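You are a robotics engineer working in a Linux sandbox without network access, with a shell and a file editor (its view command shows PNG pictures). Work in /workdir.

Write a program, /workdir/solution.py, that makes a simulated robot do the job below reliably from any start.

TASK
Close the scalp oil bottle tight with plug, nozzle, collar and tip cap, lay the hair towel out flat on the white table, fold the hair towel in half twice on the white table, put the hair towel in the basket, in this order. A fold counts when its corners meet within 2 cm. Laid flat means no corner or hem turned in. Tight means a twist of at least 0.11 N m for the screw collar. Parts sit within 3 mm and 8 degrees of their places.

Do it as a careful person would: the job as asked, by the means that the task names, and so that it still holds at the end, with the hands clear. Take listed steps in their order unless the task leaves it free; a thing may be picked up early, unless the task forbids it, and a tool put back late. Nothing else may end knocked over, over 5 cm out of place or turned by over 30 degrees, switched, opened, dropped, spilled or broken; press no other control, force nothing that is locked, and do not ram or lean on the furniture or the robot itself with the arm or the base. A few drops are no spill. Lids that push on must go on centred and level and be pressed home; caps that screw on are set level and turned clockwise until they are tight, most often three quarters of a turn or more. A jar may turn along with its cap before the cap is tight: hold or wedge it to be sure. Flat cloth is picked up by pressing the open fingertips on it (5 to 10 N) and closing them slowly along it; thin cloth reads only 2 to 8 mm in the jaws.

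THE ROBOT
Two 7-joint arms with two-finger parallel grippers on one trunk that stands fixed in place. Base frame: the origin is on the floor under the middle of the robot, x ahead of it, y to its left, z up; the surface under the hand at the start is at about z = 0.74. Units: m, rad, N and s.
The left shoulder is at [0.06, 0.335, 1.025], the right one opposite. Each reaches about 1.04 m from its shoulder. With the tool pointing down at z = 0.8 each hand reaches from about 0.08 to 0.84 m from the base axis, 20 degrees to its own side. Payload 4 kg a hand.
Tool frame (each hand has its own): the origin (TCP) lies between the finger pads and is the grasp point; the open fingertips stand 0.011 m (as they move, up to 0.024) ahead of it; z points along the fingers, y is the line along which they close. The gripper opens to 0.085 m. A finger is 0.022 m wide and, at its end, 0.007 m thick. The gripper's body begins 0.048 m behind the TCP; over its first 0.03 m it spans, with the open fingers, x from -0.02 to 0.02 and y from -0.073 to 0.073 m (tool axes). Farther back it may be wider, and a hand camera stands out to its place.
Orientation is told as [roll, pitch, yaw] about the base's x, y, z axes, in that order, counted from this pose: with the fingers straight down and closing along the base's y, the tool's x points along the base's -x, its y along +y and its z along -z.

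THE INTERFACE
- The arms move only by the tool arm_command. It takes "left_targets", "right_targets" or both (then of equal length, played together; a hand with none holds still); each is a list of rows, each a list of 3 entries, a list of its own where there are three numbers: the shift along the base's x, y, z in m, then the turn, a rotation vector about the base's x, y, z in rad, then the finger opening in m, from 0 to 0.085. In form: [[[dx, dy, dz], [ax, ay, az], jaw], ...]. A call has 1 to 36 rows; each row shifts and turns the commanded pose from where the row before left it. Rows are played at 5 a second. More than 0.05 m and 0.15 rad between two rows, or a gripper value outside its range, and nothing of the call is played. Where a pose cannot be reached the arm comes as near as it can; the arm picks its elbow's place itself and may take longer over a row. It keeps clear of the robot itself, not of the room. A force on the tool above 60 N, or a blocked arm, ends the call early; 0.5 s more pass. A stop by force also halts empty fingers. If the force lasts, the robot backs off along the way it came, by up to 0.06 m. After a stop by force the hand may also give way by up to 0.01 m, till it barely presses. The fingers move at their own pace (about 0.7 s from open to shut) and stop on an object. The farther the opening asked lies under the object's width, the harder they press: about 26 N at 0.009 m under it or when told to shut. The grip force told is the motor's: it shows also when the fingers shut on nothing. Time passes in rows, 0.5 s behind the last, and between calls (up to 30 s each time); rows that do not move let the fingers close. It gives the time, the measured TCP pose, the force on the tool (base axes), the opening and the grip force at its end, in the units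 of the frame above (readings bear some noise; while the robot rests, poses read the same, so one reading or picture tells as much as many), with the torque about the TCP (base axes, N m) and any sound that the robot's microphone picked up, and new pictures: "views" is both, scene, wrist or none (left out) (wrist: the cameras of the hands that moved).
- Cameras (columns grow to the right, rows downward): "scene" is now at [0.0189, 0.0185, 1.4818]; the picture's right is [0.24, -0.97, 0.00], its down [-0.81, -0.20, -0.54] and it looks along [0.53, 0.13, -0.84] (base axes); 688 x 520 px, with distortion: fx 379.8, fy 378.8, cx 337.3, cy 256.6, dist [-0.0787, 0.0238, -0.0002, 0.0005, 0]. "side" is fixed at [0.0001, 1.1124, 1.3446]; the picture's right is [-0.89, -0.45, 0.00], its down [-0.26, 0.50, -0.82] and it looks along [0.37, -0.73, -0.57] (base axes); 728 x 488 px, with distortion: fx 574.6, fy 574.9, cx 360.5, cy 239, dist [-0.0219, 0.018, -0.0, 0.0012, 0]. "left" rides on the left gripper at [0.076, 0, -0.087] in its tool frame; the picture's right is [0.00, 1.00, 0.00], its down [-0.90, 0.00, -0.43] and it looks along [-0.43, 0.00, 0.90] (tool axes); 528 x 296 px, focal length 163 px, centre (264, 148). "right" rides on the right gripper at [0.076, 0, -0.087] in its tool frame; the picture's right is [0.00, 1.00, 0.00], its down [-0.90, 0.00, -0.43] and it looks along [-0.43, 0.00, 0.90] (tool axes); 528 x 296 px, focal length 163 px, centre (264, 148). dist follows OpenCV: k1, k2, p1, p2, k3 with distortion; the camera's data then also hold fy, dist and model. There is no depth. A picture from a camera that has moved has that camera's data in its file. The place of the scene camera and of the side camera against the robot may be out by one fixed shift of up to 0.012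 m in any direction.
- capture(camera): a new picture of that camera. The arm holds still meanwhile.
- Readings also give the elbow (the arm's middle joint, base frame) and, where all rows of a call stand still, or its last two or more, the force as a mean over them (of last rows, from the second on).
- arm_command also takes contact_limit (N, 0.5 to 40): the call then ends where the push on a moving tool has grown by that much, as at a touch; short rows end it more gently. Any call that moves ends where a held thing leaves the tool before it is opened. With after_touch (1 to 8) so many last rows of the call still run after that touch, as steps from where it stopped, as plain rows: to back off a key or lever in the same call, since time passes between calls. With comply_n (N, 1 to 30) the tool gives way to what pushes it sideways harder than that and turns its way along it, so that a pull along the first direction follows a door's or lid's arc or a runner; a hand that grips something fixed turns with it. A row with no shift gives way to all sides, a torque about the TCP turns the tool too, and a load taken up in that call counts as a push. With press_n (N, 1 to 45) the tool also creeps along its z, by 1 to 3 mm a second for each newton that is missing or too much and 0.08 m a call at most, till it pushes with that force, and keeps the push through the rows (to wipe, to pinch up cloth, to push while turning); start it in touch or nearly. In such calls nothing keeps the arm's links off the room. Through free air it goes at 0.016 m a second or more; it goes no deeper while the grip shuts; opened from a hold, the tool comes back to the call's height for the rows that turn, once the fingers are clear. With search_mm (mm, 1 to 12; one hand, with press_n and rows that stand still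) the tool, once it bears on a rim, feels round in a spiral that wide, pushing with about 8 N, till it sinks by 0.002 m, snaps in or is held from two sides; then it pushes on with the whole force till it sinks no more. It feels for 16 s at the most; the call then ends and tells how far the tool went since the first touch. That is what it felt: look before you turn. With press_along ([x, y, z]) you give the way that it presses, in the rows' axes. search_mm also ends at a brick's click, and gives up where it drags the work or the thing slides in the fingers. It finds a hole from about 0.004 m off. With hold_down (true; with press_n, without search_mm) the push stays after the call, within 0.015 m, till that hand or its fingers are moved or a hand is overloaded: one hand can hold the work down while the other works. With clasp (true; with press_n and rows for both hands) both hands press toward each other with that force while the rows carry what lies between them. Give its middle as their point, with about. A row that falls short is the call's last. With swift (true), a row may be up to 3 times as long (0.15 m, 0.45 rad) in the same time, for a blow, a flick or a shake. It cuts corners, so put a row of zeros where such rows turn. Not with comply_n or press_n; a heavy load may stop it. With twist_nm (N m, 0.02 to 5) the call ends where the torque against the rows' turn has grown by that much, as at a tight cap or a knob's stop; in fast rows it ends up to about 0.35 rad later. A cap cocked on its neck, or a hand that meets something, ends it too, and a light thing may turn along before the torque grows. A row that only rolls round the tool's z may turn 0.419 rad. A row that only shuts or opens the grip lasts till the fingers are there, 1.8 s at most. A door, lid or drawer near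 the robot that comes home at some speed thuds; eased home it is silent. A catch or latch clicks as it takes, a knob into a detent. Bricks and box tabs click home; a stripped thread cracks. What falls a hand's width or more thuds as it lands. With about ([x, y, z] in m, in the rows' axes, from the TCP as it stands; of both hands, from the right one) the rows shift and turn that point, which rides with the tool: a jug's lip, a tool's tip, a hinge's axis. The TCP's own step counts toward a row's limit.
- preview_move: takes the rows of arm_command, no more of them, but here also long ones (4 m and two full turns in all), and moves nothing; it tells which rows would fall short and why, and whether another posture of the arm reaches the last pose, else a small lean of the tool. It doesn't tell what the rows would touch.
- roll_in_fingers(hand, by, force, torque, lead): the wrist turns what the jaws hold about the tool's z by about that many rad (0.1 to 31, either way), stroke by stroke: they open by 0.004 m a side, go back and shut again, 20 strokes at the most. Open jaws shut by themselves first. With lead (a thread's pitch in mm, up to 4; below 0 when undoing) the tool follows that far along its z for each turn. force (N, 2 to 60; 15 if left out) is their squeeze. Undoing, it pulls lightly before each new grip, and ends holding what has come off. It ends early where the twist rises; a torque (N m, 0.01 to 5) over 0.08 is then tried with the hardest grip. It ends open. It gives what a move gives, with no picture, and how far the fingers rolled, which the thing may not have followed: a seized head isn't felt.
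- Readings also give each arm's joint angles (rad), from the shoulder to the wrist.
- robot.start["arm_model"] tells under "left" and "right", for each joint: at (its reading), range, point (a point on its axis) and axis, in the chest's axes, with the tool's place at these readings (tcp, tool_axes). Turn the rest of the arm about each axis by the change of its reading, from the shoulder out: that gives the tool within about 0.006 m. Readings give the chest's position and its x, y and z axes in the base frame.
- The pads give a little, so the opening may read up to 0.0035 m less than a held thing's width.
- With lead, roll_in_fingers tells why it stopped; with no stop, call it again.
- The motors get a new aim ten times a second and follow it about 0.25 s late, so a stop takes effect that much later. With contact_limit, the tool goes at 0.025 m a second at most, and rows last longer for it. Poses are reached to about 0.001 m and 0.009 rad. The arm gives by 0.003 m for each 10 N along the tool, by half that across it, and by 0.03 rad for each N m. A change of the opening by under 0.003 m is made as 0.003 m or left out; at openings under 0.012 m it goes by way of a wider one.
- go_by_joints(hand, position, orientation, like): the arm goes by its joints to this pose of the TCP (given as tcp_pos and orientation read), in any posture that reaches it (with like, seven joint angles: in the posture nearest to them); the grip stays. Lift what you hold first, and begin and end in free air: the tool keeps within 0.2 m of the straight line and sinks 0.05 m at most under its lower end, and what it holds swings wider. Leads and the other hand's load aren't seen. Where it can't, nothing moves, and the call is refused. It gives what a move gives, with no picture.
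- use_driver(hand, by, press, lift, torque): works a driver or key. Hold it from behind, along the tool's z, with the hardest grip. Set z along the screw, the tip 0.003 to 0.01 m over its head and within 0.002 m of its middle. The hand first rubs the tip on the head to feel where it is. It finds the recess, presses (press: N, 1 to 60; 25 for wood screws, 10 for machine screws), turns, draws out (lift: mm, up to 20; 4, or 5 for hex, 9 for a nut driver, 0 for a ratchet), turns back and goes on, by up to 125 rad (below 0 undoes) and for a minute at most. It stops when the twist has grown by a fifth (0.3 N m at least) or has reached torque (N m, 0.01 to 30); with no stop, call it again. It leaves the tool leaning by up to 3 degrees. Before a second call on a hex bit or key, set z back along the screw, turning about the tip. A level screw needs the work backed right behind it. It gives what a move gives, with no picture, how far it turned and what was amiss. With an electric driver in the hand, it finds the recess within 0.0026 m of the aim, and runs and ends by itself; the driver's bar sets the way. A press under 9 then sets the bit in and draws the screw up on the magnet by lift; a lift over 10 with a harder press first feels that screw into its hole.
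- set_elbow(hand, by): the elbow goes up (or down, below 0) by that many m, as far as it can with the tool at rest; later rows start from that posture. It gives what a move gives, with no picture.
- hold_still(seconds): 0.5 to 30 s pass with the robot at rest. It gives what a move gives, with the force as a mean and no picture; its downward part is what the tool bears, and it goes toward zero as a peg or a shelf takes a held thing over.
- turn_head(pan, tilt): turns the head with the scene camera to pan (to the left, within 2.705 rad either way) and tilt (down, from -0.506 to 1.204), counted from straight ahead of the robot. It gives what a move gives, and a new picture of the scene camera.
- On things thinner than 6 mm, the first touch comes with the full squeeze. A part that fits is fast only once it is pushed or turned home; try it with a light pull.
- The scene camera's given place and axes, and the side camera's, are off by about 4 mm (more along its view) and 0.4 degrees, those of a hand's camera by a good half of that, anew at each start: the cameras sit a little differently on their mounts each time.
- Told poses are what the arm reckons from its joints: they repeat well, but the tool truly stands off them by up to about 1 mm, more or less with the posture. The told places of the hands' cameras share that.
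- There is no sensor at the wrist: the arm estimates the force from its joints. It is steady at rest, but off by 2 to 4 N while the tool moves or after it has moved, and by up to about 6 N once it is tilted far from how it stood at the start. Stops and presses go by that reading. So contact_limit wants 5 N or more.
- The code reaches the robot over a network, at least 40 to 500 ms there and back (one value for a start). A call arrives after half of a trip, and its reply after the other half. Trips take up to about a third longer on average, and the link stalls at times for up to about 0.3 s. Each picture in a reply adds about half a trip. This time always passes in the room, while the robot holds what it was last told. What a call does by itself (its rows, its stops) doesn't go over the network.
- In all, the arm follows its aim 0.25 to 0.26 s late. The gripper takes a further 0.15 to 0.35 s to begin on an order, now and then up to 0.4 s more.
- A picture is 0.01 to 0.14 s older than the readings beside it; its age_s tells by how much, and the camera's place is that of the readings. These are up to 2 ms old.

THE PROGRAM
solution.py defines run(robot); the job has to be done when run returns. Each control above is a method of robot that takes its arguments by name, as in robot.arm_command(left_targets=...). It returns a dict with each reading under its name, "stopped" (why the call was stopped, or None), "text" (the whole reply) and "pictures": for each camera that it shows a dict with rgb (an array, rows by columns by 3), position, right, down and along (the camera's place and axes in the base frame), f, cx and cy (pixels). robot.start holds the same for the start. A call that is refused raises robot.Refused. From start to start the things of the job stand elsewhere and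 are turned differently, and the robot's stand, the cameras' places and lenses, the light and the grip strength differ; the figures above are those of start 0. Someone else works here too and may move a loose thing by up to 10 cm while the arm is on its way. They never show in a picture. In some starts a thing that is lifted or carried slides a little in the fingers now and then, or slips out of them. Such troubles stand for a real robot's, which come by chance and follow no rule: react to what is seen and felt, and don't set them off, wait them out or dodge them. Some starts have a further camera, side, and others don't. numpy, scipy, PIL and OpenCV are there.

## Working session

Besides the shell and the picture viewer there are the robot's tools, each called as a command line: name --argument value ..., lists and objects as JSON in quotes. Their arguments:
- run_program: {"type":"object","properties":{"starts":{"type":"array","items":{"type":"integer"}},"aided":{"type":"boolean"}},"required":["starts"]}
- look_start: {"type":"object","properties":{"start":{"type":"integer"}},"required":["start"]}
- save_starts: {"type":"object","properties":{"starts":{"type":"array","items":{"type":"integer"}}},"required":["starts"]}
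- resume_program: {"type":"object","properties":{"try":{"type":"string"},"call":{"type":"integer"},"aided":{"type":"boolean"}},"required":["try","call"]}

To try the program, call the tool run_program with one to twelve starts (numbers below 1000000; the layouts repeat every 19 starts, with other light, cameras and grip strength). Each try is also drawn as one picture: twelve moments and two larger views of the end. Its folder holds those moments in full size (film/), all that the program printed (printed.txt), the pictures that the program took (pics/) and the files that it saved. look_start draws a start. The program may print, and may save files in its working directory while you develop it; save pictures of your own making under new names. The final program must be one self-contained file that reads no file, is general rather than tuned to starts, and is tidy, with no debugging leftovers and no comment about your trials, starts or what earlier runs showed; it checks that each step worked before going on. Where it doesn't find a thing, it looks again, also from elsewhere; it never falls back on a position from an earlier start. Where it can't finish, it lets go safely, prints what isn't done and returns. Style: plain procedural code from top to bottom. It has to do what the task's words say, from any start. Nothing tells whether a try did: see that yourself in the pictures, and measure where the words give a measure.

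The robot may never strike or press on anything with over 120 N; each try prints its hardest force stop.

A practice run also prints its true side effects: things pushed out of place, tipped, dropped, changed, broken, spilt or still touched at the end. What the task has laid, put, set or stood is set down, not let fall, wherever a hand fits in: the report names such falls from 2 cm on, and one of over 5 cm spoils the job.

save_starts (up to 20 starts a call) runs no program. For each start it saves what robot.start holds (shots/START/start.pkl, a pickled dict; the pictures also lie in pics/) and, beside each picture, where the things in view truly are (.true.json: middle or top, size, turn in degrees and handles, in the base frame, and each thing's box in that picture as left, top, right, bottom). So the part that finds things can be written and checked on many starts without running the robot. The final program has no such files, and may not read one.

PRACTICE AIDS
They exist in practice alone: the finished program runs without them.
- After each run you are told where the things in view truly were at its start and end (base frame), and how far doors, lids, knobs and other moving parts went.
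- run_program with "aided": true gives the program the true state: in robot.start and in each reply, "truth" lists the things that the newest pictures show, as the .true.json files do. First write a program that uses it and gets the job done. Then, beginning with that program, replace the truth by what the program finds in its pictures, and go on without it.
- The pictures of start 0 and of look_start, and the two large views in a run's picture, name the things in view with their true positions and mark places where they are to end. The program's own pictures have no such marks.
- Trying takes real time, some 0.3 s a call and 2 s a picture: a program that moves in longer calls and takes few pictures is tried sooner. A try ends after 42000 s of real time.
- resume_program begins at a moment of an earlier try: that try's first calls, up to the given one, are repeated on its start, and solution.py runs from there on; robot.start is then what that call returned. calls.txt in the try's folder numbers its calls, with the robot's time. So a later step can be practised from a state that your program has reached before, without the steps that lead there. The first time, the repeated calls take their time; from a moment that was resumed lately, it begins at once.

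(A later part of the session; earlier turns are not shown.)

```bash
cd /workdir && ls && wc -l dev/*.py && cat dev/base.py
```

```text
dev
pics
runs
shots
solution.py
start0
tools
v
    7 dev/b0.py
   44 dev/b1.py
   45 dev/b2.py
  117 dev/b3.py
   11 dev/b4.py
  170 dev/base.py
   51 dev/cl.py
   40 dev/dbg.py
   21 dev/e1.py
   33 dev/e2.py
   12 dev/e3.py
   31 dev/e4.py
   64 dev/e5.py
   24 dev/e5lib.py
   48 dev/e6.py
   27 dev/e7.py
   32 dev/e7lib.py
    5 dev/ids.py
   29 dev/r1.py
   41 dev/see.py
  278 dev/towel.py
 1130 total
import time
import cv2
import numpy as np
from scipy import ndimage, optimize
from scipy.spatial.transform import Rotation

HANDS = ("left", "right")
SHOULDER = {"left": np.array([0.06, 0.335, 1.025]), "right": np.array([0.06, -0.335, 1.025])}
DOWN = np.diag([-1.0, 1.0, -1.0])
OPEN = 0.085

now = {}
jaws = {"left": OPEN, "right": OPEN}


def rot(vector):
    return Rotation.from_rotvec(vector).as_matrix()


def unit(vector):
    return np.asarray(vector, float) / (np.linalg.norm(vector) + 1e-12)


def heading(vector):
    return float(np.arctan2(vector[1], vector[0]))


def toward(angle):
    return np.array([np.cos(angle), np.sin(angle)])


def nearest_turn(angle, wanted, period=2 * np.pi):
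    return angle + period * np.round((wanted - angle) / period)


def note(reply):
    now.update({key: value for key, value in reply.items() if key != "pictures"})
    return reply


def tcp(hand):
    return np.array(now[hand + "_tcp_pos"], float)


def width(hand):
    return now[hand + "_width"]


def tool_axes(pose):
    """A pose is x, y, z, the yaw of the upright tool, and its lean about the base's x and y."""
    return rot([pose[4], pose[5], 0]) @ rot([0, 0, pose[3]]) @ DOWN


def pose_of(hand):
    axes = Rotation.from_euler("xyz", now[hand + "_orientation"]).as_matrix() @ DOWN
    lean = np.cross([0, 0, -1], axes[:, 2])
    lean = unit(lean) * np.arctan2(np.linalg.norm(lean), -axes[2, 2])
    wound = now[hand + "_joint angles"][6] * (-1 if hand == "left" else 1)
    yaw = nearest_turn(heading(-(rot(-lean) @ axes)[:, 0]), easy_yaw(hand, tcp(hand)) + wound)
    return np.array([*tcp(hand), yaw, lean[0], lean[1]])


def easy_yaw(hand, place):
    """The yaw at which the last joint stands in the middle of its range."""
    return heading(np.asarray(place[:2]) - SHOULDER[hand][:2]) - np.pi


def reachable(hand, pose):
    upper, fore, wrist = 0.421, 0.314, 0.31
    fingers = tool_axes(pose)[:, 2]
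    line = pose[:3] - wrist * fingers - SHOULDER[hand]
    span = np.linalg.norm(line)
    if not 0.27 < span < 0.712:
        return False
    line /= span
    along = (upper ** 2 - fore ** 2 + span ** 2) / (2 * span)
    elbow = along * line + np.sqrt(upper ** 2 - along ** 2) * unit(np.array([0, 0, 1]) - line[2] * line)
    return (span * line - elbow) @ fingers / fore > np.cos(1.8)


def pose_at(hand, place, yaw=None, lean=0.0):
    """The pose at a place, leaning away from the shoulder no more than the reach asks for."""
    out = toward(easy_yaw(hand, place) + np.pi)
    yaw = easy_yaw(hand, place) if yaw is None else yaw
    for angle in np.arange(lean, 1.6, 0.02):
        pose = np.array([*place, yaw, angle * out[1], -angle * out[0]])
        if reachable(hand, pose):
            break
    return pose


def row(first, second, jaw):
    turn = Rotation.from_matrix(tool_axes(second) @ tool_axes(first).T).as_rotvec()
    return [(second - first)[:3].tolist(), turn.tolist(), float(jaw)]


def still(jaw, count=1):
    return [[[0, 0, 0], [0, 0, 0], float(jaw)] for _ in range(count)]


def play(robot, rows, **options):
    count = len(next(iter(rows.values())))
    for first in range(0, count, 36):
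        part = {hand + "_targets": own[first:first + 36] for hand, own in rows.items()}
        reply = note(robot.arm_command(**part, **options))
        for hand, own in rows.items():
            jaws[hand] = own[first:first + 36][-1][2]
        if reply["stopped"]:
            break
    return reply


def travel(robot, paths, step=0.045, jaw=None, **options):
    """Takes each hand through its list of poses; the hands pass their n-th poses together."""
    at = {hand: pose_of(hand) for hand in paths}
    rows = {hand: [] for hand in paths}
    for leg in zip(*paths.values()):
        goals = dict(zip(paths, leg))
        need = max(max(np.linalg.norm(goals[h][:3] - at[h][:3]) / step,
                       np.linalg.norm(goals[h][3:] - at[h][3:]) / 0.135) for h in paths)
        for hand in paths:
            poses = np.linspace(at[hand], goals[hand], max(1, int(np.ceil(need))) + 1)
            rows[hand] += [row(a, b, jaws[hand] if jaw is None else jaw) for a, b in zip(poses, poses[1:])]
        at = goals
    return play(robot, rows, **options)


def move(robot, hand, *poses, **options):
    return travel(robot, {hand: poses}, **options)


def straighten(robot, hand, pose):
    """Takes a free hand to a pose with the elbow over the line from shoulder to wrist, if the arm is twisted."""
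    if abs(now[hand + "_joint angles"][2]) < 1.2 and now[hand + "_joint angles"][1] > -0.2:
        return
    way = -1 if hand == "left" else 1
    easy = easy_yaw(hand, pose)
    like = [way * (easy + np.pi), 0.4, 0.0, 1.4, 0.0, 1.35, way * (pose[3] - easy)]
    orientation = Rotation.from_matrix(tool_axes(pose) @ DOWN).as_euler("xyz")
    try:
        note(robot.go_by_joints(hand=hand, position=pose[:3].tolist(), orientation=orientation.tolist(), like=like))
        log("straightened", hand, now[hand + "_joint angles"], *brief(now))
    except robot.Refused as refusal:
        print("The", hand, "arm keeps its posture:", refusal)


def shifted(pose, dx=0.0, dy=0.0, dz=0.0):
    return pose + np.array([dx, dy, dz, 0, 0, 0])


def begin(robot):
    note(robot.start)
    for hand in HANDS:
        jaws[hand] = 0.0 if now[hand + "_finger_force"] > 3 else min(OPEN, width(hand))


def truth(name):
    for t in now["truth"]:
        if t["name"] == name:
            return t


def brief(reply):
    return [l[:160] for l in reply["text"].split("\n") if not any(l.startswith(k) for k in ("clock", "left_", "right_", "chest", "head", "left joints", "right joints"))]


def show(tag, hand):
    print(tag, "t", now["clock"], "r", round(time.time() - T0), hand[0], pose_of(hand).round(3).tolist(), "F", now[hand + "_force"], "w", now[hand + "_width"], now[hand + "_finger_force"], *brief(now), flush=True)

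T0 = time.time()
```

```bash
cd /workdir && cat dev/see.py dev/dbg.py dev/ids.py dev/r1.py
```

```text
def sample(picture, points):
    """The colours that a picture shows at points of the base frame; NaN where it doesn't show them."""
    seen = (points - picture["position"]) @ np.array([picture["right"], picture["down"], picture["along"]]).T
    depth = np.where(seen[..., 2] > 0.01, seen[..., 2], np.nan)
    x, y = seen[..., 0] / depth, seen[..., 1] / depth
    k1, k2 = picture.get("dist", (0, 0))[:2]
    bend = 1 + k1 * (x * x + y * y) + k2 * (x * x + y * y) ** 2
    at = [picture["cy"] + picture.get("fy", picture["f"]) * y * bend - 0.5, picture["cx"] + picture["f"] * x * bend - 0.5]
    at = np.nan_to_num(at, nan=-9)
    return np.stack([ndimage.map_coordinates(picture["rgb"][..., i], at, float, order=1, cval=np.nan) for i in range(3)], -1)


def tones(rgb):
    """Lightness, redness and blueness, as logarithms."""
    red, green, blue = np.moveaxis(np.log(rgb + 12.0), -1, 0)
    return np.stack([green, red - green, blue - green], -1)


def rings(picture, xy, z, radii):
    """The tones on rings round a place: radius by angle."""
    around = toward(np.linspace(0, 2 * np.pi, 48, endpoint=False)).T
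    points = np.asarray(xy) + radii[:, None, None] * around
    return tones(sample(picture, np.dstack([points, np.full(points.shape[:2], z)])))


def round_middle(picture, xy, z, radius):
    """The middle of a round thing seen from above, near xy, and the share of its edges that run round it."""
    radii = np.arange(0.45 * radius, radius + 0.003, 0.0005)

    def edges(at):
        return np.nan_to_num(np.diff(rings(picture, at, z, radii), axis=0)) * [0.5, 1, 1]

    def blur(at):
        return -np.sum(edges(at).mean(axis=1) ** 2)

    steps = np.arange(-0.008, 0.0081, 0.002)
    first = min((xy + [dx, dy] for dx in steps for dy in steps), key=blur)
    simplex = first + np.array([[0, 0], [0.001, 0], [0, 0.001]])
    best = optimize.minimize(blur, first, method="Nelder-Mead", options={"initial_simplex": simplex, "xatol": 2e-5})
    return best.x, -best.fun / (np.sum((edges(best.x) ** 2).mean(axis=1)) + 1e-9)

import itertools
place = {}
V = {}
LOG = open("log.txt", "w")


def log(*what):
    print(*what, file=LOG, flush=True)


def show(tag, hand):
    log(tag, "t", now["clock"], "r", round(time.time() - T0), hand[0], pose_of(hand).round(3).tolist(), "F", now[hand + "_force"], "w", now[hand + "_width"], now[hand + "_finger_force"], *brief(now))


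def corners(tag):
    t = now.get("truth") and truth("hair towel")
    log("  ", tag, now["clock"], t and (np.array(t["own_corners"]) * 1000).round().astype(int).tolist(), t and t["lies_open"])
    return t and np.array(t["own_corners"])


count = [0]


def seen(outline, picture, middle, z):
    count[0] += 1
    steps = np.arange(-0.4, 0.4, CELL)
    xy = np.stack(np.meshgrid(middle[0] - steps, middle[1] - steps, indexing="ij"), -1)
    im = np.nan_to_num(sample(picture, np.dstack([xy, np.full(xy.shape[:2], z)]))).astype(np.uint8)[..., ::-1].copy()
    px = lambda p: tuple(int(round(v)) for v in ((middle - p[:2] + 0.4) / CELL)[::-1])
    c = corners("look %d" % count[0])
    if outline is not None:
        for tip in tips_of(outline):
            cv2.circle(im, px(tip["xy"]), 4, (0, 0, 255), 1)
        m, a, s, g = rectangle(outline)
        log("   rect", m.round(4), round(heading(a), 3), s.round(4), round(g, 4), "tips", [(t["xy"].round(3).tolist(), round(float(t["angle"]), 2)) for t in tips_of(outline)], "hems", [round(float(h[0]), 3) for h in short_hems(outline)])
    if c is not None:
        for p in c:
            cv2.circle(im, px(p), 2, (255, 0, 255), -1)
    cv2.imwrite("look%02d.png" % count[0], im)
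IDS = {0: [0.4956, 0.5236], 1: [0.4213, 0.3453], 2: [0.3773, 0.4407], 3: [0.5092, 0.4599], 4: [0.4589, 0.5895], 5: [0.4398, 0.6105], 6: [0.3798, 0.4988], 7: [0.424, 0.4887], 8: [0.4046, 0.463], 9: [0.5095, 0.5709], 10: [0.1635, 0.6577], 11: [0.4874, 0.4708], 12: [0.441, 0.4458], 13: [0.3964, 0.4852], 14: [0.4388, 0.6112], 15: [0.3373, 0.4843], 16: [0.3942, 0.4878], 17: [0.4633, 0.5011], 18: [0.4355, 0.4515]}

def start_id(robot):
    p = np.array(robot.start["left_tcp_pos"][:2])
    return min(IDS, key=lambda i: np.linalg.norm(p - IDS[i]))


def run(robot):
    begin(robot)
    sid = start_id(robot)
    k = [0, 1, 2, 3, 4, 5, 6, 7, 10, 14, 15, 17].index(sid)
    V.update(off1=[0.008, 0.013][k % 2], drag1=[0.0, 0.06][k // 2 % 2], skew=0.0, off2=[0.008, 0.016, 0.012][k % 3], drag2=[0.08, 0.04][k // 6],
             nose=[0.005, 0.02][k // 3 % 2], lean=[0.0, 0.45][k % 2], narrow=[0, 1, 2, 4][(k + k // 4) % 4])
    log("START", sid, V)
    heap = np.array(truth("hair towel")["centre"][:2])
    T = heap + [0.136, 0.008]
    place.update(towel=T + [-0.105, -0.04], heap=heap, basket=np.array(truth("basket")["centre"][:2]))
    for hand in HANDS:
        straighten(robot, hand, aside(hand))
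    travel(robot, {"left": [pose_at("left", (*(heap + [0.03, 0]), 1.18), -np.pi)], "right": [aside("right")]}, views="both")
    outline = flatten(robot)
    if outline is None:
        return
    log("FLAT", now["clock"])
    fold_once(robot, outline)
    outline = look_at_towel(robot, place["towel"] - [0.08, 0], TABLE + 0.012, 1.05)
    log("FOLD1", now["clock"])
    fold_twice(robot, outline)
    outline = look_at_towel(robot, place["towel"] + [-0.08, 0.08], TABLE + 0.022, 1.0)
    log("FOLD2", now["clock"])
    stow(robot, outline)
    log("STOWED", now["clock"])
    travel(robot, {"left": [raised("left"), aside("left")], "right": [pose_at("right", (*place["basket"], 0.95)), pose_at("right", (*place["basket"], 1.0), -np.pi)]}, jaw=OPEN, views="both")
    corners("END")
```

```bash
cd /workdir && cat dev/towel.py
```

```text
TABLE = 0.74
LONG, SHORT = 0.45, 0.30
CELL = 0.002


def across(vector):
    return np.array([-vector[1], vector[0]])


def plan(picture, middle, z, size=0.8, cell=CELL):
    """A square of a level plane: its points and the tones that a picture shows there."""
    steps = np.arange(-size / 2, size / 2, cell)
    xy = np.stack(np.meshgrid(middle[0] + steps, middle[1] + steps, indexing="ij"), -1)
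    return xy, tones(sample(picture, np.dstack([xy, np.full(xy.shape[:2], z)])))


def teal(tone):
    return (tone[..., 1] < -0.2) & (tone[..., 2] - tone[..., 1] > 0.2)


def towel_outline(picture, middle, z, size=0.8):
    """The towel's outline, anticlockwise with a point every 2 mm, or None."""
    xy, tone = plan(picture, middle, z, size)
    mask = cv2.morphologyEx(teal(tone).astype(np.uint8), cv2.MORPH_OPEN, np.ones((3, 3)))
    mask = cv2.morphologyEx(mask, cv2.MORPH_CLOSE, cv2.getStructuringElement(cv2.MORPH_ELLIPSE, (9, 9)))
    found = cv2.findContours(mask, cv2.RETR_EXTERNAL, cv2.CHAIN_APPROX_NONE)[0]
    best = max(found, key=cv2.contourArea, default=None)
    if best is None or cv2.contourArea(best) * CELL ** 2 < 0.008:
        return None
    line = ndimage.gaussian_filter1d(xy[best[:, 0, 1], best[:, 0, 0]], 1.5, axis=0, mode="wrap")
    if cv2.contourArea(line.astype(np.float32), True) < 0:
        line = line[::-1]
    run = np.r_[0, np.cumsum(np.linalg.norm(np.diff(line, axis=0), axis=1))]
    return np.stack([np.interp(np.arange(0, run[-1], CELL), run, line[:, i]) for i in range(2)], 1)


def tips_of(outline, span=0.045):
    """The outline's tips: index, place, inner angle and the heading into the cloth."""
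    count = int(span / CELL)
    onward, back = np.roll(outline, -count, 0) - outline, np.roll(outline, count, 0) - outline
    start = np.arctan2(onward[:, 1], onward[:, 0])
    angle = (np.arctan2(back[:, 1], back[:, 0]) - start) % (2 * np.pi)
    least = (angle == ndimage.minimum_filter1d(angle, 2 * count, mode="wrap")) & (angle < 2.3)
    return [{"at": i, "xy": outline[i], "angle": angle[i], "into": start[i] + angle[i] / 2} for i in np.flatnonzero(least)]


def short_hems(outline):
    """Pairs of tips that a straight, short hem joins, each with how far it is from a clean one."""
    tips, hems = tips_of(outline), []
    for first, second in itertools.permutations(tips, 2):
        chord = second["xy"] - first["xy"]
        between = np.roll(outline, -first["at"], 0)[:(second["at"] - first["at"]) % len(outline) + 1]
        bulge = np.abs((between - first["xy"]) @ across(unit(chord))).max()
        blunt = [abs(tip["angle"] - 1.65) for tip in (first, second)]
        depth = ((outline - first["xy"]) @ across(unit(chord))).max()
        if 0.17 < np.linalg.norm(chord) < 0.325 and bulge < 0.04 and min(blunt) < 0.45 and depth > 0.33:
            hems.append((abs(np.linalg.norm(chord) - 0.29) + bulge + 0.03 * sum(blunt), first, second))
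    return hems


def rectangle(outline):
    """The rectangle that fits an outline: middle, unit vector along x-most sides, size along and across, worst gap."""
    corners = cv2.boxPoints(cv2.minAreaRect(outline.astype(np.float32))).astype(float)
    sides = np.roll(corners, -1, 0) - corners
    along = unit(max(sides, key=lambda side: unit(side)[0]))
    for _ in range(2):
        local = outline @ np.array([along, across(along)]).T
        low, high = local.min(0), local.max(0)
        side = np.argmin(np.hstack([local - low, high - local]), 1)
        inner = np.abs(local - (low + high) / 2) < (high - low) / 2 - 0.02
        own = [local[(side == k) & inner[:, 1 - k % 2]] for k in range(4)]
        if min(map(len, own)) < 10:
            return outline.mean(0), along, high - low, 1.0
        lean = np.mean([np.polyfit(own[k][:, 1 - k % 2], own[k][:, k % 2], 1)[0] * (1 if k % 2 else -1) for k in range(4)])
        edges = np.array([np.median(own[k][:, k % 2]) for k in range(4)])
        middle = (edges[:2] + edges[2:]) / 2 @ np.array([along, across(along)])
        along = toward(heading(along) + lean)
    size = edges[2:] - edges[:2]
    local = (outline - middle) @ np.array([along, across(along)]).T
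    gap = np.abs((np.abs(local) - size / 2).max(1)).max()
    return middle, along, size, gap


def aside(hand):
    return pose_at(hand, (0.46, place["towel"][1] + (0.36 if hand == "left" else -0.36), 1.02))


def raised(hand):
    here = pose_of(hand)
    return pose_at(hand, (*here[:2], max(here[2], 0.93)), here[3])


def look_at_towel(robot, middle, z=TABLE + 0.006, height=1.12):
    above = pose_at("left", (*(middle + [0, 0.02]), height), -np.pi / 2)
    paths = {"left": [raised("left"), above]}
    if jaws["right"]:
        paths["right"] = [raised("right"), aside("right")]
    reply = travel(robot, paths, jaw=OPEN, views="wrist")
    outline = towel_outline(reply["pictures"]["left"], middle, z)
    seen(outline, reply["pictures"]["left"], middle, z)
    for hand, path in paths.items():
        straighten(robot, hand, path[-1])
    return outline


def grip_yaws(grips, ends, turn):
    """For each hand the yaw that closes the fingers as wanted, suits its wrist and keeps its camera off the other hand."""
    def cost(yaws):
        strain, spots = 0, []
        for (hand, (xy, _)), yaw in zip(grips.items(), yaws):
            strain += max(abs(yaw - easy_yaw(hand, xy)), abs(yaw + turn - easy_yaw(hand, ends[hand]))) ** 3
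            spots.append(np.array([xy, xy - 0.076 * toward(yaw)]))
        gap = np.linalg.norm(spots[0][:, None] - spots[-1], axis=2).min() if len(spots) > 1 else 1
        return strain + 1000 * max(0, 0.13 - gap)

    choices = [[nearest_turn(closing - np.pi / 2, -np.pi, np.pi) + k * np.pi for k in (-1, 0, 1)] if jaws[hand] else [pose_of(hand)[3]] for hand, (_, closing) in grips.items()]
    return dict(zip(grips, min(itertools.product(*choices), key=cost)))


def pinch(robot, poses, jaw, press):
    """Presses the open fingertips on the cloth and closes them along it."""
    travel(robot, {hand: [shifted(pose, dz=0.16), shifted(pose, dz=0.06)] for hand, pose in poses.items()}, jaw=jaw)
    travel(robot, {hand: [pose] for hand, pose in poses.items()}, step=0.02)
    gaps = [jaw] * 6 + list(np.linspace(jaw, 0.028, 5)[1:]) + [0]
    for _ in range(4):
        if not play(robot, {hand: [still(gap)[0] for gap in gaps] for hand in poses}, press_n=press)["stopped"]:
            break
        log("pinch stopped", now["stopped"])
        gaps = [gap for gap in gaps if gap < max(map(width, poses))]
    for hand in poses:
        show("pinched", hand)


def lay_path(leg, drag, low):
    """Distances before its end, and heights, of the way that trails a hanging cloth out on a surface."""
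    return [(leg + drag + 0.02, leg + 0.025), (leg + drag - 0.015, leg - 0.012), (leg - 0.04, leg - 0.03),
            (0.075, low + 0.055), (0.025, low + 0.01), (0.0, low)]


def relay(robot, grips, body, end, trail, leg, jaw=0.058, press=8, least=0.0015, drag=0.0, low=0.035, rise=0.5, height=0.031, floor=TABLE, lean=0.0, path=None, anchor=None, keep=None, spread=0.0):
    """Pinches the towel, lets it hang and lays it down again.

    grips gives each hand's place and closing heading, and body the heading from there to the cloth that is to trail.
    The middle of the grips comes down at end, with that cloth lying toward the heading trail, leg long."""
    middle = np.mean([xy for xy, _ in grips.values()], 0) if anchor is None else anchor
    turn = nearest_turn(trail - body, 0)
    arms = {hand: xy - middle for hand, (xy, _) in grips.items()}
    apart = np.subtract(*arms.values()) if spread else np.zeros(2)
    wider = {hand: sign * max(0, spread - np.linalg.norm(apart)) / 2 * unit(apart) for hand, sign in zip(grips, (1, -1))}
    turned = {hand: rot([0, 0, turn])[:2, :2] @ arm for hand, arm in arms.items()}
    yaws = grip_yaws(grips, {hand: end + arm for hand, arm in turned.items()}, turn)

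    def carry(stations, **options):
        paths = {hand: [pose_at(hand, (*(xy + rot([0, 0, share * turn])[:2, :2] @ (arms[hand] + share * wider[hand])), z), yaws[hand] + share * turn)
                        for xy, z, share in stations] for hand in grips}
        reply = travel(robot, paths, **options)
        log("carry", *brief(reply), [(pose_of(hand).round(2).tolist(), width(hand), np.round(now[hand + '_joint angles'], 1).tolist()) for hand in grips])
        corners("c")
        return reply

    poses = {hand: pose_at(hand, (*xy, TABLE + height), yaws[hand]) for hand, (xy, _) in grips.items()}
    if lean:
        for hand in poses:
            poses[hand][4:] = -lean * across(toward(body))
    pinch(robot, {hand: pose for hand, pose in poses.items() if jaws[hand]}, jaw, press)
    corners("pinched")
    held = all(width(hand) > least for hand in grips)
    if held:
        way = [(end + back * toward(trail), floor + z, 1) for back, z in path or lay_path(leg, drag, low)]
        top = max(way[0][1] + 0.02, TABLE + leg + 0.03)
        over = middle + rise * leg * toward(body)
        carry([(middle, TABLE + 0.08, 0), (over, top, 0), ((over + way[0][0]) / 2, top, 0.5), (way[0][0], top, 1)], step=0.03)
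        play(robot, {hand: still(0, 4) for hand in grips}, views="scene")
        corners("hang")
        carry(way, step=0.015)
        held = all(width(hand) > least for hand in grips)
    free = [hand for hand in grips if hand != keep or not held]
    play(robot, {hand: still(jaw) for hand in free})
    travel(robot, {hand: [shifted(pose_of(hand), dz=0.1)] for hand in free}, step=0.03)
    corners("released")
    return held


def at_tip(tip, depth=0.042):
    return tip["xy"] + depth * toward(tip["into"]), tip["into"] + np.pi / 2


def on_hem(tip, other, body):
    if tip["angle"] > 1.25 or V["narrow"] == 0:
        return at_tip(tip)
    if V["narrow"] == 2:
        along = unit(other["xy"] - tip["xy"])
        return tip["xy"] + 0.07 * along + 0.016 * toward(body), heading(along)
    return at_tip(tip, 0.02)


def lies_flat(outline):
    middle, along, size, gap = rectangle(outline)
    corners = [middle + a * size[0] / 2 * along + b * size[1] / 2 * across(along) for a in (-1, 1) for b in (-1, 1)]
    missing = max(np.linalg.norm(outline - corner, axis=1).min() for corner in corners)
    log("flat?", size.round(3), round(gap, 4), round(missing, 4))
    return gap < 0.014 and missing < 0.014 and np.abs(size - [LONG, SHORT]).max() < 0.025


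def flatten(robot):
    middle = place["towel"]
    slant = np.arctan2(SHORT, LONG)
    looked, last = place["heap"], None
    for _ in range(7):
        outline = look_at_towel(robot, looked)
        looked = middle
        if lies_flat(outline):
            return outline
        tips = tips_of(outline)
        hems = short_hems(outline) if cv2.contourArea(outline.astype(np.float32)) > 0.27 * LONG * SHORT else []
        hems = [hem for hem in hems if hem[0] < 0.09 or last == "diagonal"]
        ends = max(itertools.combinations(tips, 2), key=lambda pair: np.linalg.norm(pair[0]["xy"] - pair[1]["xy"]), default=None)
        if not jaws["right"]:
            held = tcp("right")[:2]
            tip = min(tips, key=lambda tip: abs(np.linalg.norm(tip["xy"] - held) - 0.26) + 0.05 * abs(tip["angle"] - 1.65))
            xy, closing = at_tip(tip)
            body = heading(across(held - xy))
            last = "hem"
            log("ACTION kept", np.linalg.norm(held - xy))
            relay(robot, {"left": (xy, closing), "right": (held, 0)}, body, middle - [LONG / 2 - 0.03, 0], 0, LONG - 0.04, drag=0.02, spread=0.205)
        elif hems and last != "tip":
            _, first, second = min(hems, key=lambda hem: hem[0] + 0.02 * hem[1]["xy"][0])
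            body = heading(across(second["xy"] - first["xy"]))
            trail = 0 if np.cos(body) > 0 else np.pi
            pair = (first, second) if trail == 0 else (second, first)
            last = "hem"
            log("ACTION", last + ("far" if trail else ""), [round(tip["angle"], 2) for tip in pair])
            grips = {"left": on_hem(*pair, body), "right": on_hem(*pair[::-1], body)}
            relay(robot, grips, body, middle - (LONG / 2 - 0.03) * toward(trail), trail, LONG - 0.04, drag=0.02 if trail == 0 else 0.01,
                  anchor=(first["xy"] + second["xy"]) / 2 + 0.035 * toward(body), spread=0.16 if V["narrow"] == 2 else 0.2)
        elif ends and last != "diagonal" and np.linalg.norm(ends[0]["xy"] - ends[1]["xy"]) > 0.48:
            pair = sorted(ends, key=lambda tip: -tip["xy"] @ toward(1.0))
            body = heading(across(pair[0]["xy"] - pair[1]["xy"]))
            last = "diagonal"
            log("ACTION", last)
            relay(robot, dict(zip(HANDS, map(at_tip, pair))), body, middle + [0.005, 0], slant + np.pi / 2, 0.25, rise=0, keep="right" if V["narrow"] == 4 else None)
        else:
            if last == "tip":
                tip = min(tips, key=lambda tip: tip["xy"] @ toward(slant))
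            else:
                tip = max(tips, key=lambda tip: np.linalg.norm(tip["xy"] - outline.mean(0)))
            last = "tip"
            log("ACTION", last)
            relay(robot, {"left": at_tip(tip)}, tip["into"], middle + 0.225 * toward(slant), slant + np.pi, 0.5, rise=0.2)
    return None


def fold_once(robot, outline):
    middle, along, size, _ = rectangle(outline)
    side = across(along) + V["skew"] * along
    line = middle + V["off1"] * along
    grips = {hand: (line + sign * (SHORT / 2 - 0.025) * side, heading(along)) for hand, sign in zip(HANDS, (1, -1))}
    return relay(robot, grips, heading(along), place["towel"] - [0.19, 0], 0, LONG / 2, drag=V["drag1"], rise=0)


def two_grips(middle, along, size, offset):
    far = middle + offset * across(along) + (size[0] / 2 - 0.022) * along
    return {"left": (far, heading(across(along))), "right": (far - 0.17 * along, heading(across(along)))}


def fold_twice(robot, outline):
    middle, along, size, _ = rectangle(outline)
    return relay(robot, two_grips(middle, along, size, V["off2"]), heading(across(along)), place["towel"] + [-0.08, 0.01], np.pi / 2, SHORT / 2,
                 jaw=0.068, press=11, least=0.007, drag=V["drag2"], low=0.045, rise=0, height=0.037)


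def stow(robot, outline):
    middle, along, size, _ = rectangle(outline)
    grips = two_grips(middle, along, size, -size[1] / 2 + V["nose"])
    path = [(0.26, 0.16), (0.19, 0.155), (0.15, 0.135), (0.11, 0.115), (0.06, 0.085), (0.02, 0.055), (0, 0.047)]
    return relay(robot, grips, heading(across(along)), place["basket"] + [-0.005, -0.075], np.pi / 2, SHORT / 2,
                 jaw=0.07, press=8, least=0.003, rise=0.3, height=0.043, floor=TABLE + 0.004, lean=V["lean"], path=path)
```

```bash
cd /workdir && cat dev/b3.py && cat tools/looks.py && nproc && free -g
```

```text
TABLE = 0.74
FLOOR = 0.744
# name: gripped width, fingertips over its foot, height of its foot over the bottle's when it is home, height
PARTS = {"drip plug": (0.011, 0.011, 0.091, 0.019), "nozzle": (0.017, 0.004, 0.102, 0.038),
         "screw collar": (0.030, 0.008, 0.096, 0.019), "tip cap": (0.014, 0.0075, 0.130, 0.016)}
LENS = np.array([0.076, 0.0, -0.087])


def ahead(w):
    return float(np.interp(w, [0, 0.015, 0.03, 0.05, 0.06, 0.085], [0.024, 0.0238, 0.023, 0.0205, 0.019, 0.011]))


def state(tag):
    print("   ", tag, "tcp", (tcp("left") * 1000).round(1).tolist(), *[f'{t["name"][:6]} {np.round(np.array(t["centre"]) * 1000).astype(int).tolist()} {t.get("yaw")} {t.get("tilt")};' for t in now["truth"] if t["name"] in PARTS or "bottle" in t["name"]], flush=True)


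known = {}


def where(name):
    for t in now["truth"]:
        if "centre" in t:
            known[t["name"]] = np.array(t["centre"])
    return known[name]


def upright(xy, z, yaw):
    return np.array([xy[0], xy[1], z, yaw, 0, 0])


def over(robot, xy, z, yaw, tag, jaw=0.05):
    pose = upright(xy + 0.076 * toward(yaw), z + 0.15 - 0.087, yaw)
    here = pose_of("left")
    path = [pose]
    if np.linalg.norm(here[:2] - pose[:2]) > 0.03:
        top = max(here[2], pose[2], 0.92)
        path = [upright(here, top, here[3]), upright(pose, top, yaw), pose]
    r = move(robot, "left", *path, jaw=jaw, views="wrist")
    print("PIC", tag, round(yaw, 2), *brief(r))
    state("over")


def run(robot):
    begin(robot)
    sid = start_id(robot)
    torque = [0.15, 0.2, 0.3, 0.2][sid % 4]
    lead = [2.5, 3.0, 2.0][sid % 3]
    print("START", sid, torque, lead)
    h = "left"
    T = np.array(truth("white table")["top"][:2])
    tray = where("small yellow tray")
    travel(robot, {"left": [upright(tray[:2] - [0.03, 0], 0.96, -np.pi)], "right": [pose_at("right", (0.40, T[1] - 0.15, 1.02), -np.pi)]}, views="both")
    spot = T + [-0.29, 0.17]
    psi = heading(spot - SHOULDER["right"][:2])
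    for yaw in (-np.pi / 2, -1.5 * np.pi, -np.pi):
        over(robot, where("scalp oil bottle")[:2], FLOOR + 0.1, yaw, "bottle")
    home = where("scalp oil bottle")[:2]
    z = FLOOR + 0.089 + ahead(0.021)
    move(robot, h, upright(home, 0.92, -np.pi), jaw=0.04)
    move(robot, h, upright(home, z, -np.pi), step=0.025)
    play(robot, {h: still(0)}, views="wrist"); show("bottle gripped", h); state("g")
    via = np.array([home[0] - 0.03, spot[1]])
    move(robot, h, upright(home, z + 0.014, -np.pi), upright(via, z + 0.014, -np.pi), upright(spot, z + 0.004, -np.pi), step=0.025); state("carried")
    move(robot, h, upright(spot, z - 0.009, -np.pi), step=0.004, contact_limit=6, views="wrist"); show("set", h); state("set")
    way = toward(psi)
    lean = np.radians(85)
    hold = np.array([*(spot - 0.006 * way), 0.788, psi - np.pi, lean * way[1], -lean * way[0]])
    back = hold - np.array([*(0.09 * way), 0, 0, 0, 0])
    r = move(robot, "right", shifted(back, dz=0.12), back, jaw=OPEN); show("right back", "right"); print(now["right_joint angles"], now["right_elbow"])
    r = move(robot, "right", hold, step=0.02, views="wrist"); show("right at", "right"); print(now["right_joint angles"], now["right_elbow"])
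    play(robot, {h: still(0.04)})
    play(robot, {"right": still(0)}, views="wrist"); show("right holds", "right"); state("held")
    fit_yaw = psi - 2 * np.pi
    pick_yaw = -np.pi / 2
    top = 0.1
    for name, (d, tips, seat, height) in PARTS.items():
        for yaw in (fit_yaw + 1.5, fit_yaw):
            over(robot, where("scalp oil bottle")[:2], TABLE + top, yaw, "stack")
        b = where("scalp oil bottle")[:2]
        over(robot, where(name)[:2], FLOOR + 0.01, pick_yaw, name)
        if sid % 2:
            over(robot, where(name)[:2], FLOOR + 0.01, -np.pi, name)
        over(robot, where(name)[:2], FLOOR + 0.01, pick_yaw, name)
        c = where(name)[:2]
        z = FLOOR + tips + ahead(d)
        move(robot, h, upright(c, 0.82, pick_yaw), jaw=d + 0.016)
        move(robot, h, upright(c, z, pick_yaw), step=0.02); show(name + " at", h)
        play(robot, {h: still(0)}, views="wrist"); show("gripped", h); state("g")
        seated = z - FLOOR + TABLE + seat
        clear = z - FLOOR + TABLE + top + 0.012
        move(robot, h, upright(c, clear + 0.01, pick_yaw), upright(b, clear + 0.01, fit_yaw), upright(b, clear - 0.005, fit_yaw), views="wrist"); show("above", h); state("a")
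        note(robot.capture(camera="right"))
        move(robot, h, upright(b, seated - 0.004, fit_yaw), step=0.004, contact_limit=6, views="wrist"); show("touch", h); print("over seat", tcp(h)[2] - seated); state("t")
        if name == "screw collar":
            for k in range(2):
                r = note(robot.roll_in_fingers(hand=h, by=14.0, force=15, torque=torque, lead=lead)); show("rolled", h); print(now[h + "_moment"], now["right_moment"], now["right_force"])
                note(robot.capture(camera="right")); state("r")
                if "twist" in r["text"] or "torque" in r["text"]:
                    break
        else:
            play(robot, {h: still(0, 8)}, press_n=22 if name != "nozzle" else 8, views="wrist"); show("pressed", h); print("over seat", tcp(h)[2] - seated); state("p")
        play(robot, {h: still(d + 0.016)})
        move(robot, h, upright(b, 0.93, pose_of(h)[3])); note(robot.capture(camera="right")); state("done")
        top = max(top, seat + height)
    over(robot, where("scalp oil bottle")[:2], TABLE + top, fit_yaw, "stack")
    b = where("scalp oil bottle")[:2]
    z = TABLE + 0.094 + ahead(0.03)
    move(robot, h, upright(b, 0.93, fit_yaw), jaw=0.046)
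    move(robot, h, upright(b, z, fit_yaw), step=0.025)
    play(robot, {"right": still(OPEN)})
    play(robot, {h: still(0)}); show("collar gripped", h)
    move(robot, "right", back, shifted(back, dz=0.12), pose_at("right", (0.40, T[1] - 0.15, 1.02), -np.pi)); show("right away", "right"); print(now["right_joint angles"])
    move(robot, h, upright(b, z + 0.018, fit_yaw), upright(home, z + 0.018, fit_yaw), upright(home, z + 0.008, fit_yaw), step=0.025); state("back")
    move(robot, h, upright(home, z - 0.003, fit_yaw), step=0.004, contact_limit=6); show("set", h)
    play(robot, {h: still(0.046)})
    move(robot, h, upright(home, 0.96, fit_yaw), views="both"); state("end")
import sys,glob,cv2,numpy as np
run=sys.argv[1]; starts=sys.argv[2].split(','); size=int(sys.argv[3]) if len(sys.argv)>3 else 260
rows=[]
for s in starts:
    fs=sorted(glob.glob(f'runs/{run}_start{s}/look*.png'))
    ims=[cv2.resize(cv2.imread(f),(size,size),interpolation=cv2.INTER_AREA) for f in fs]
    if ims: cv2.putText(ims[0],s,(5,20),0,.7,(0,255,255),2)
    rows.append(ims)
n=max(map(len,rows))
im=np.vstack([np.hstack(r+[np.zeros((size,size,3),np.uint8)]*(n-len(r))) for r in rows])
cv2.imwrite('v/a.png',im)
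2
               total        used        free      shared  buff/cache   available
Mem:               3           0           3           0           0           3
Swap:              0           0           0
```

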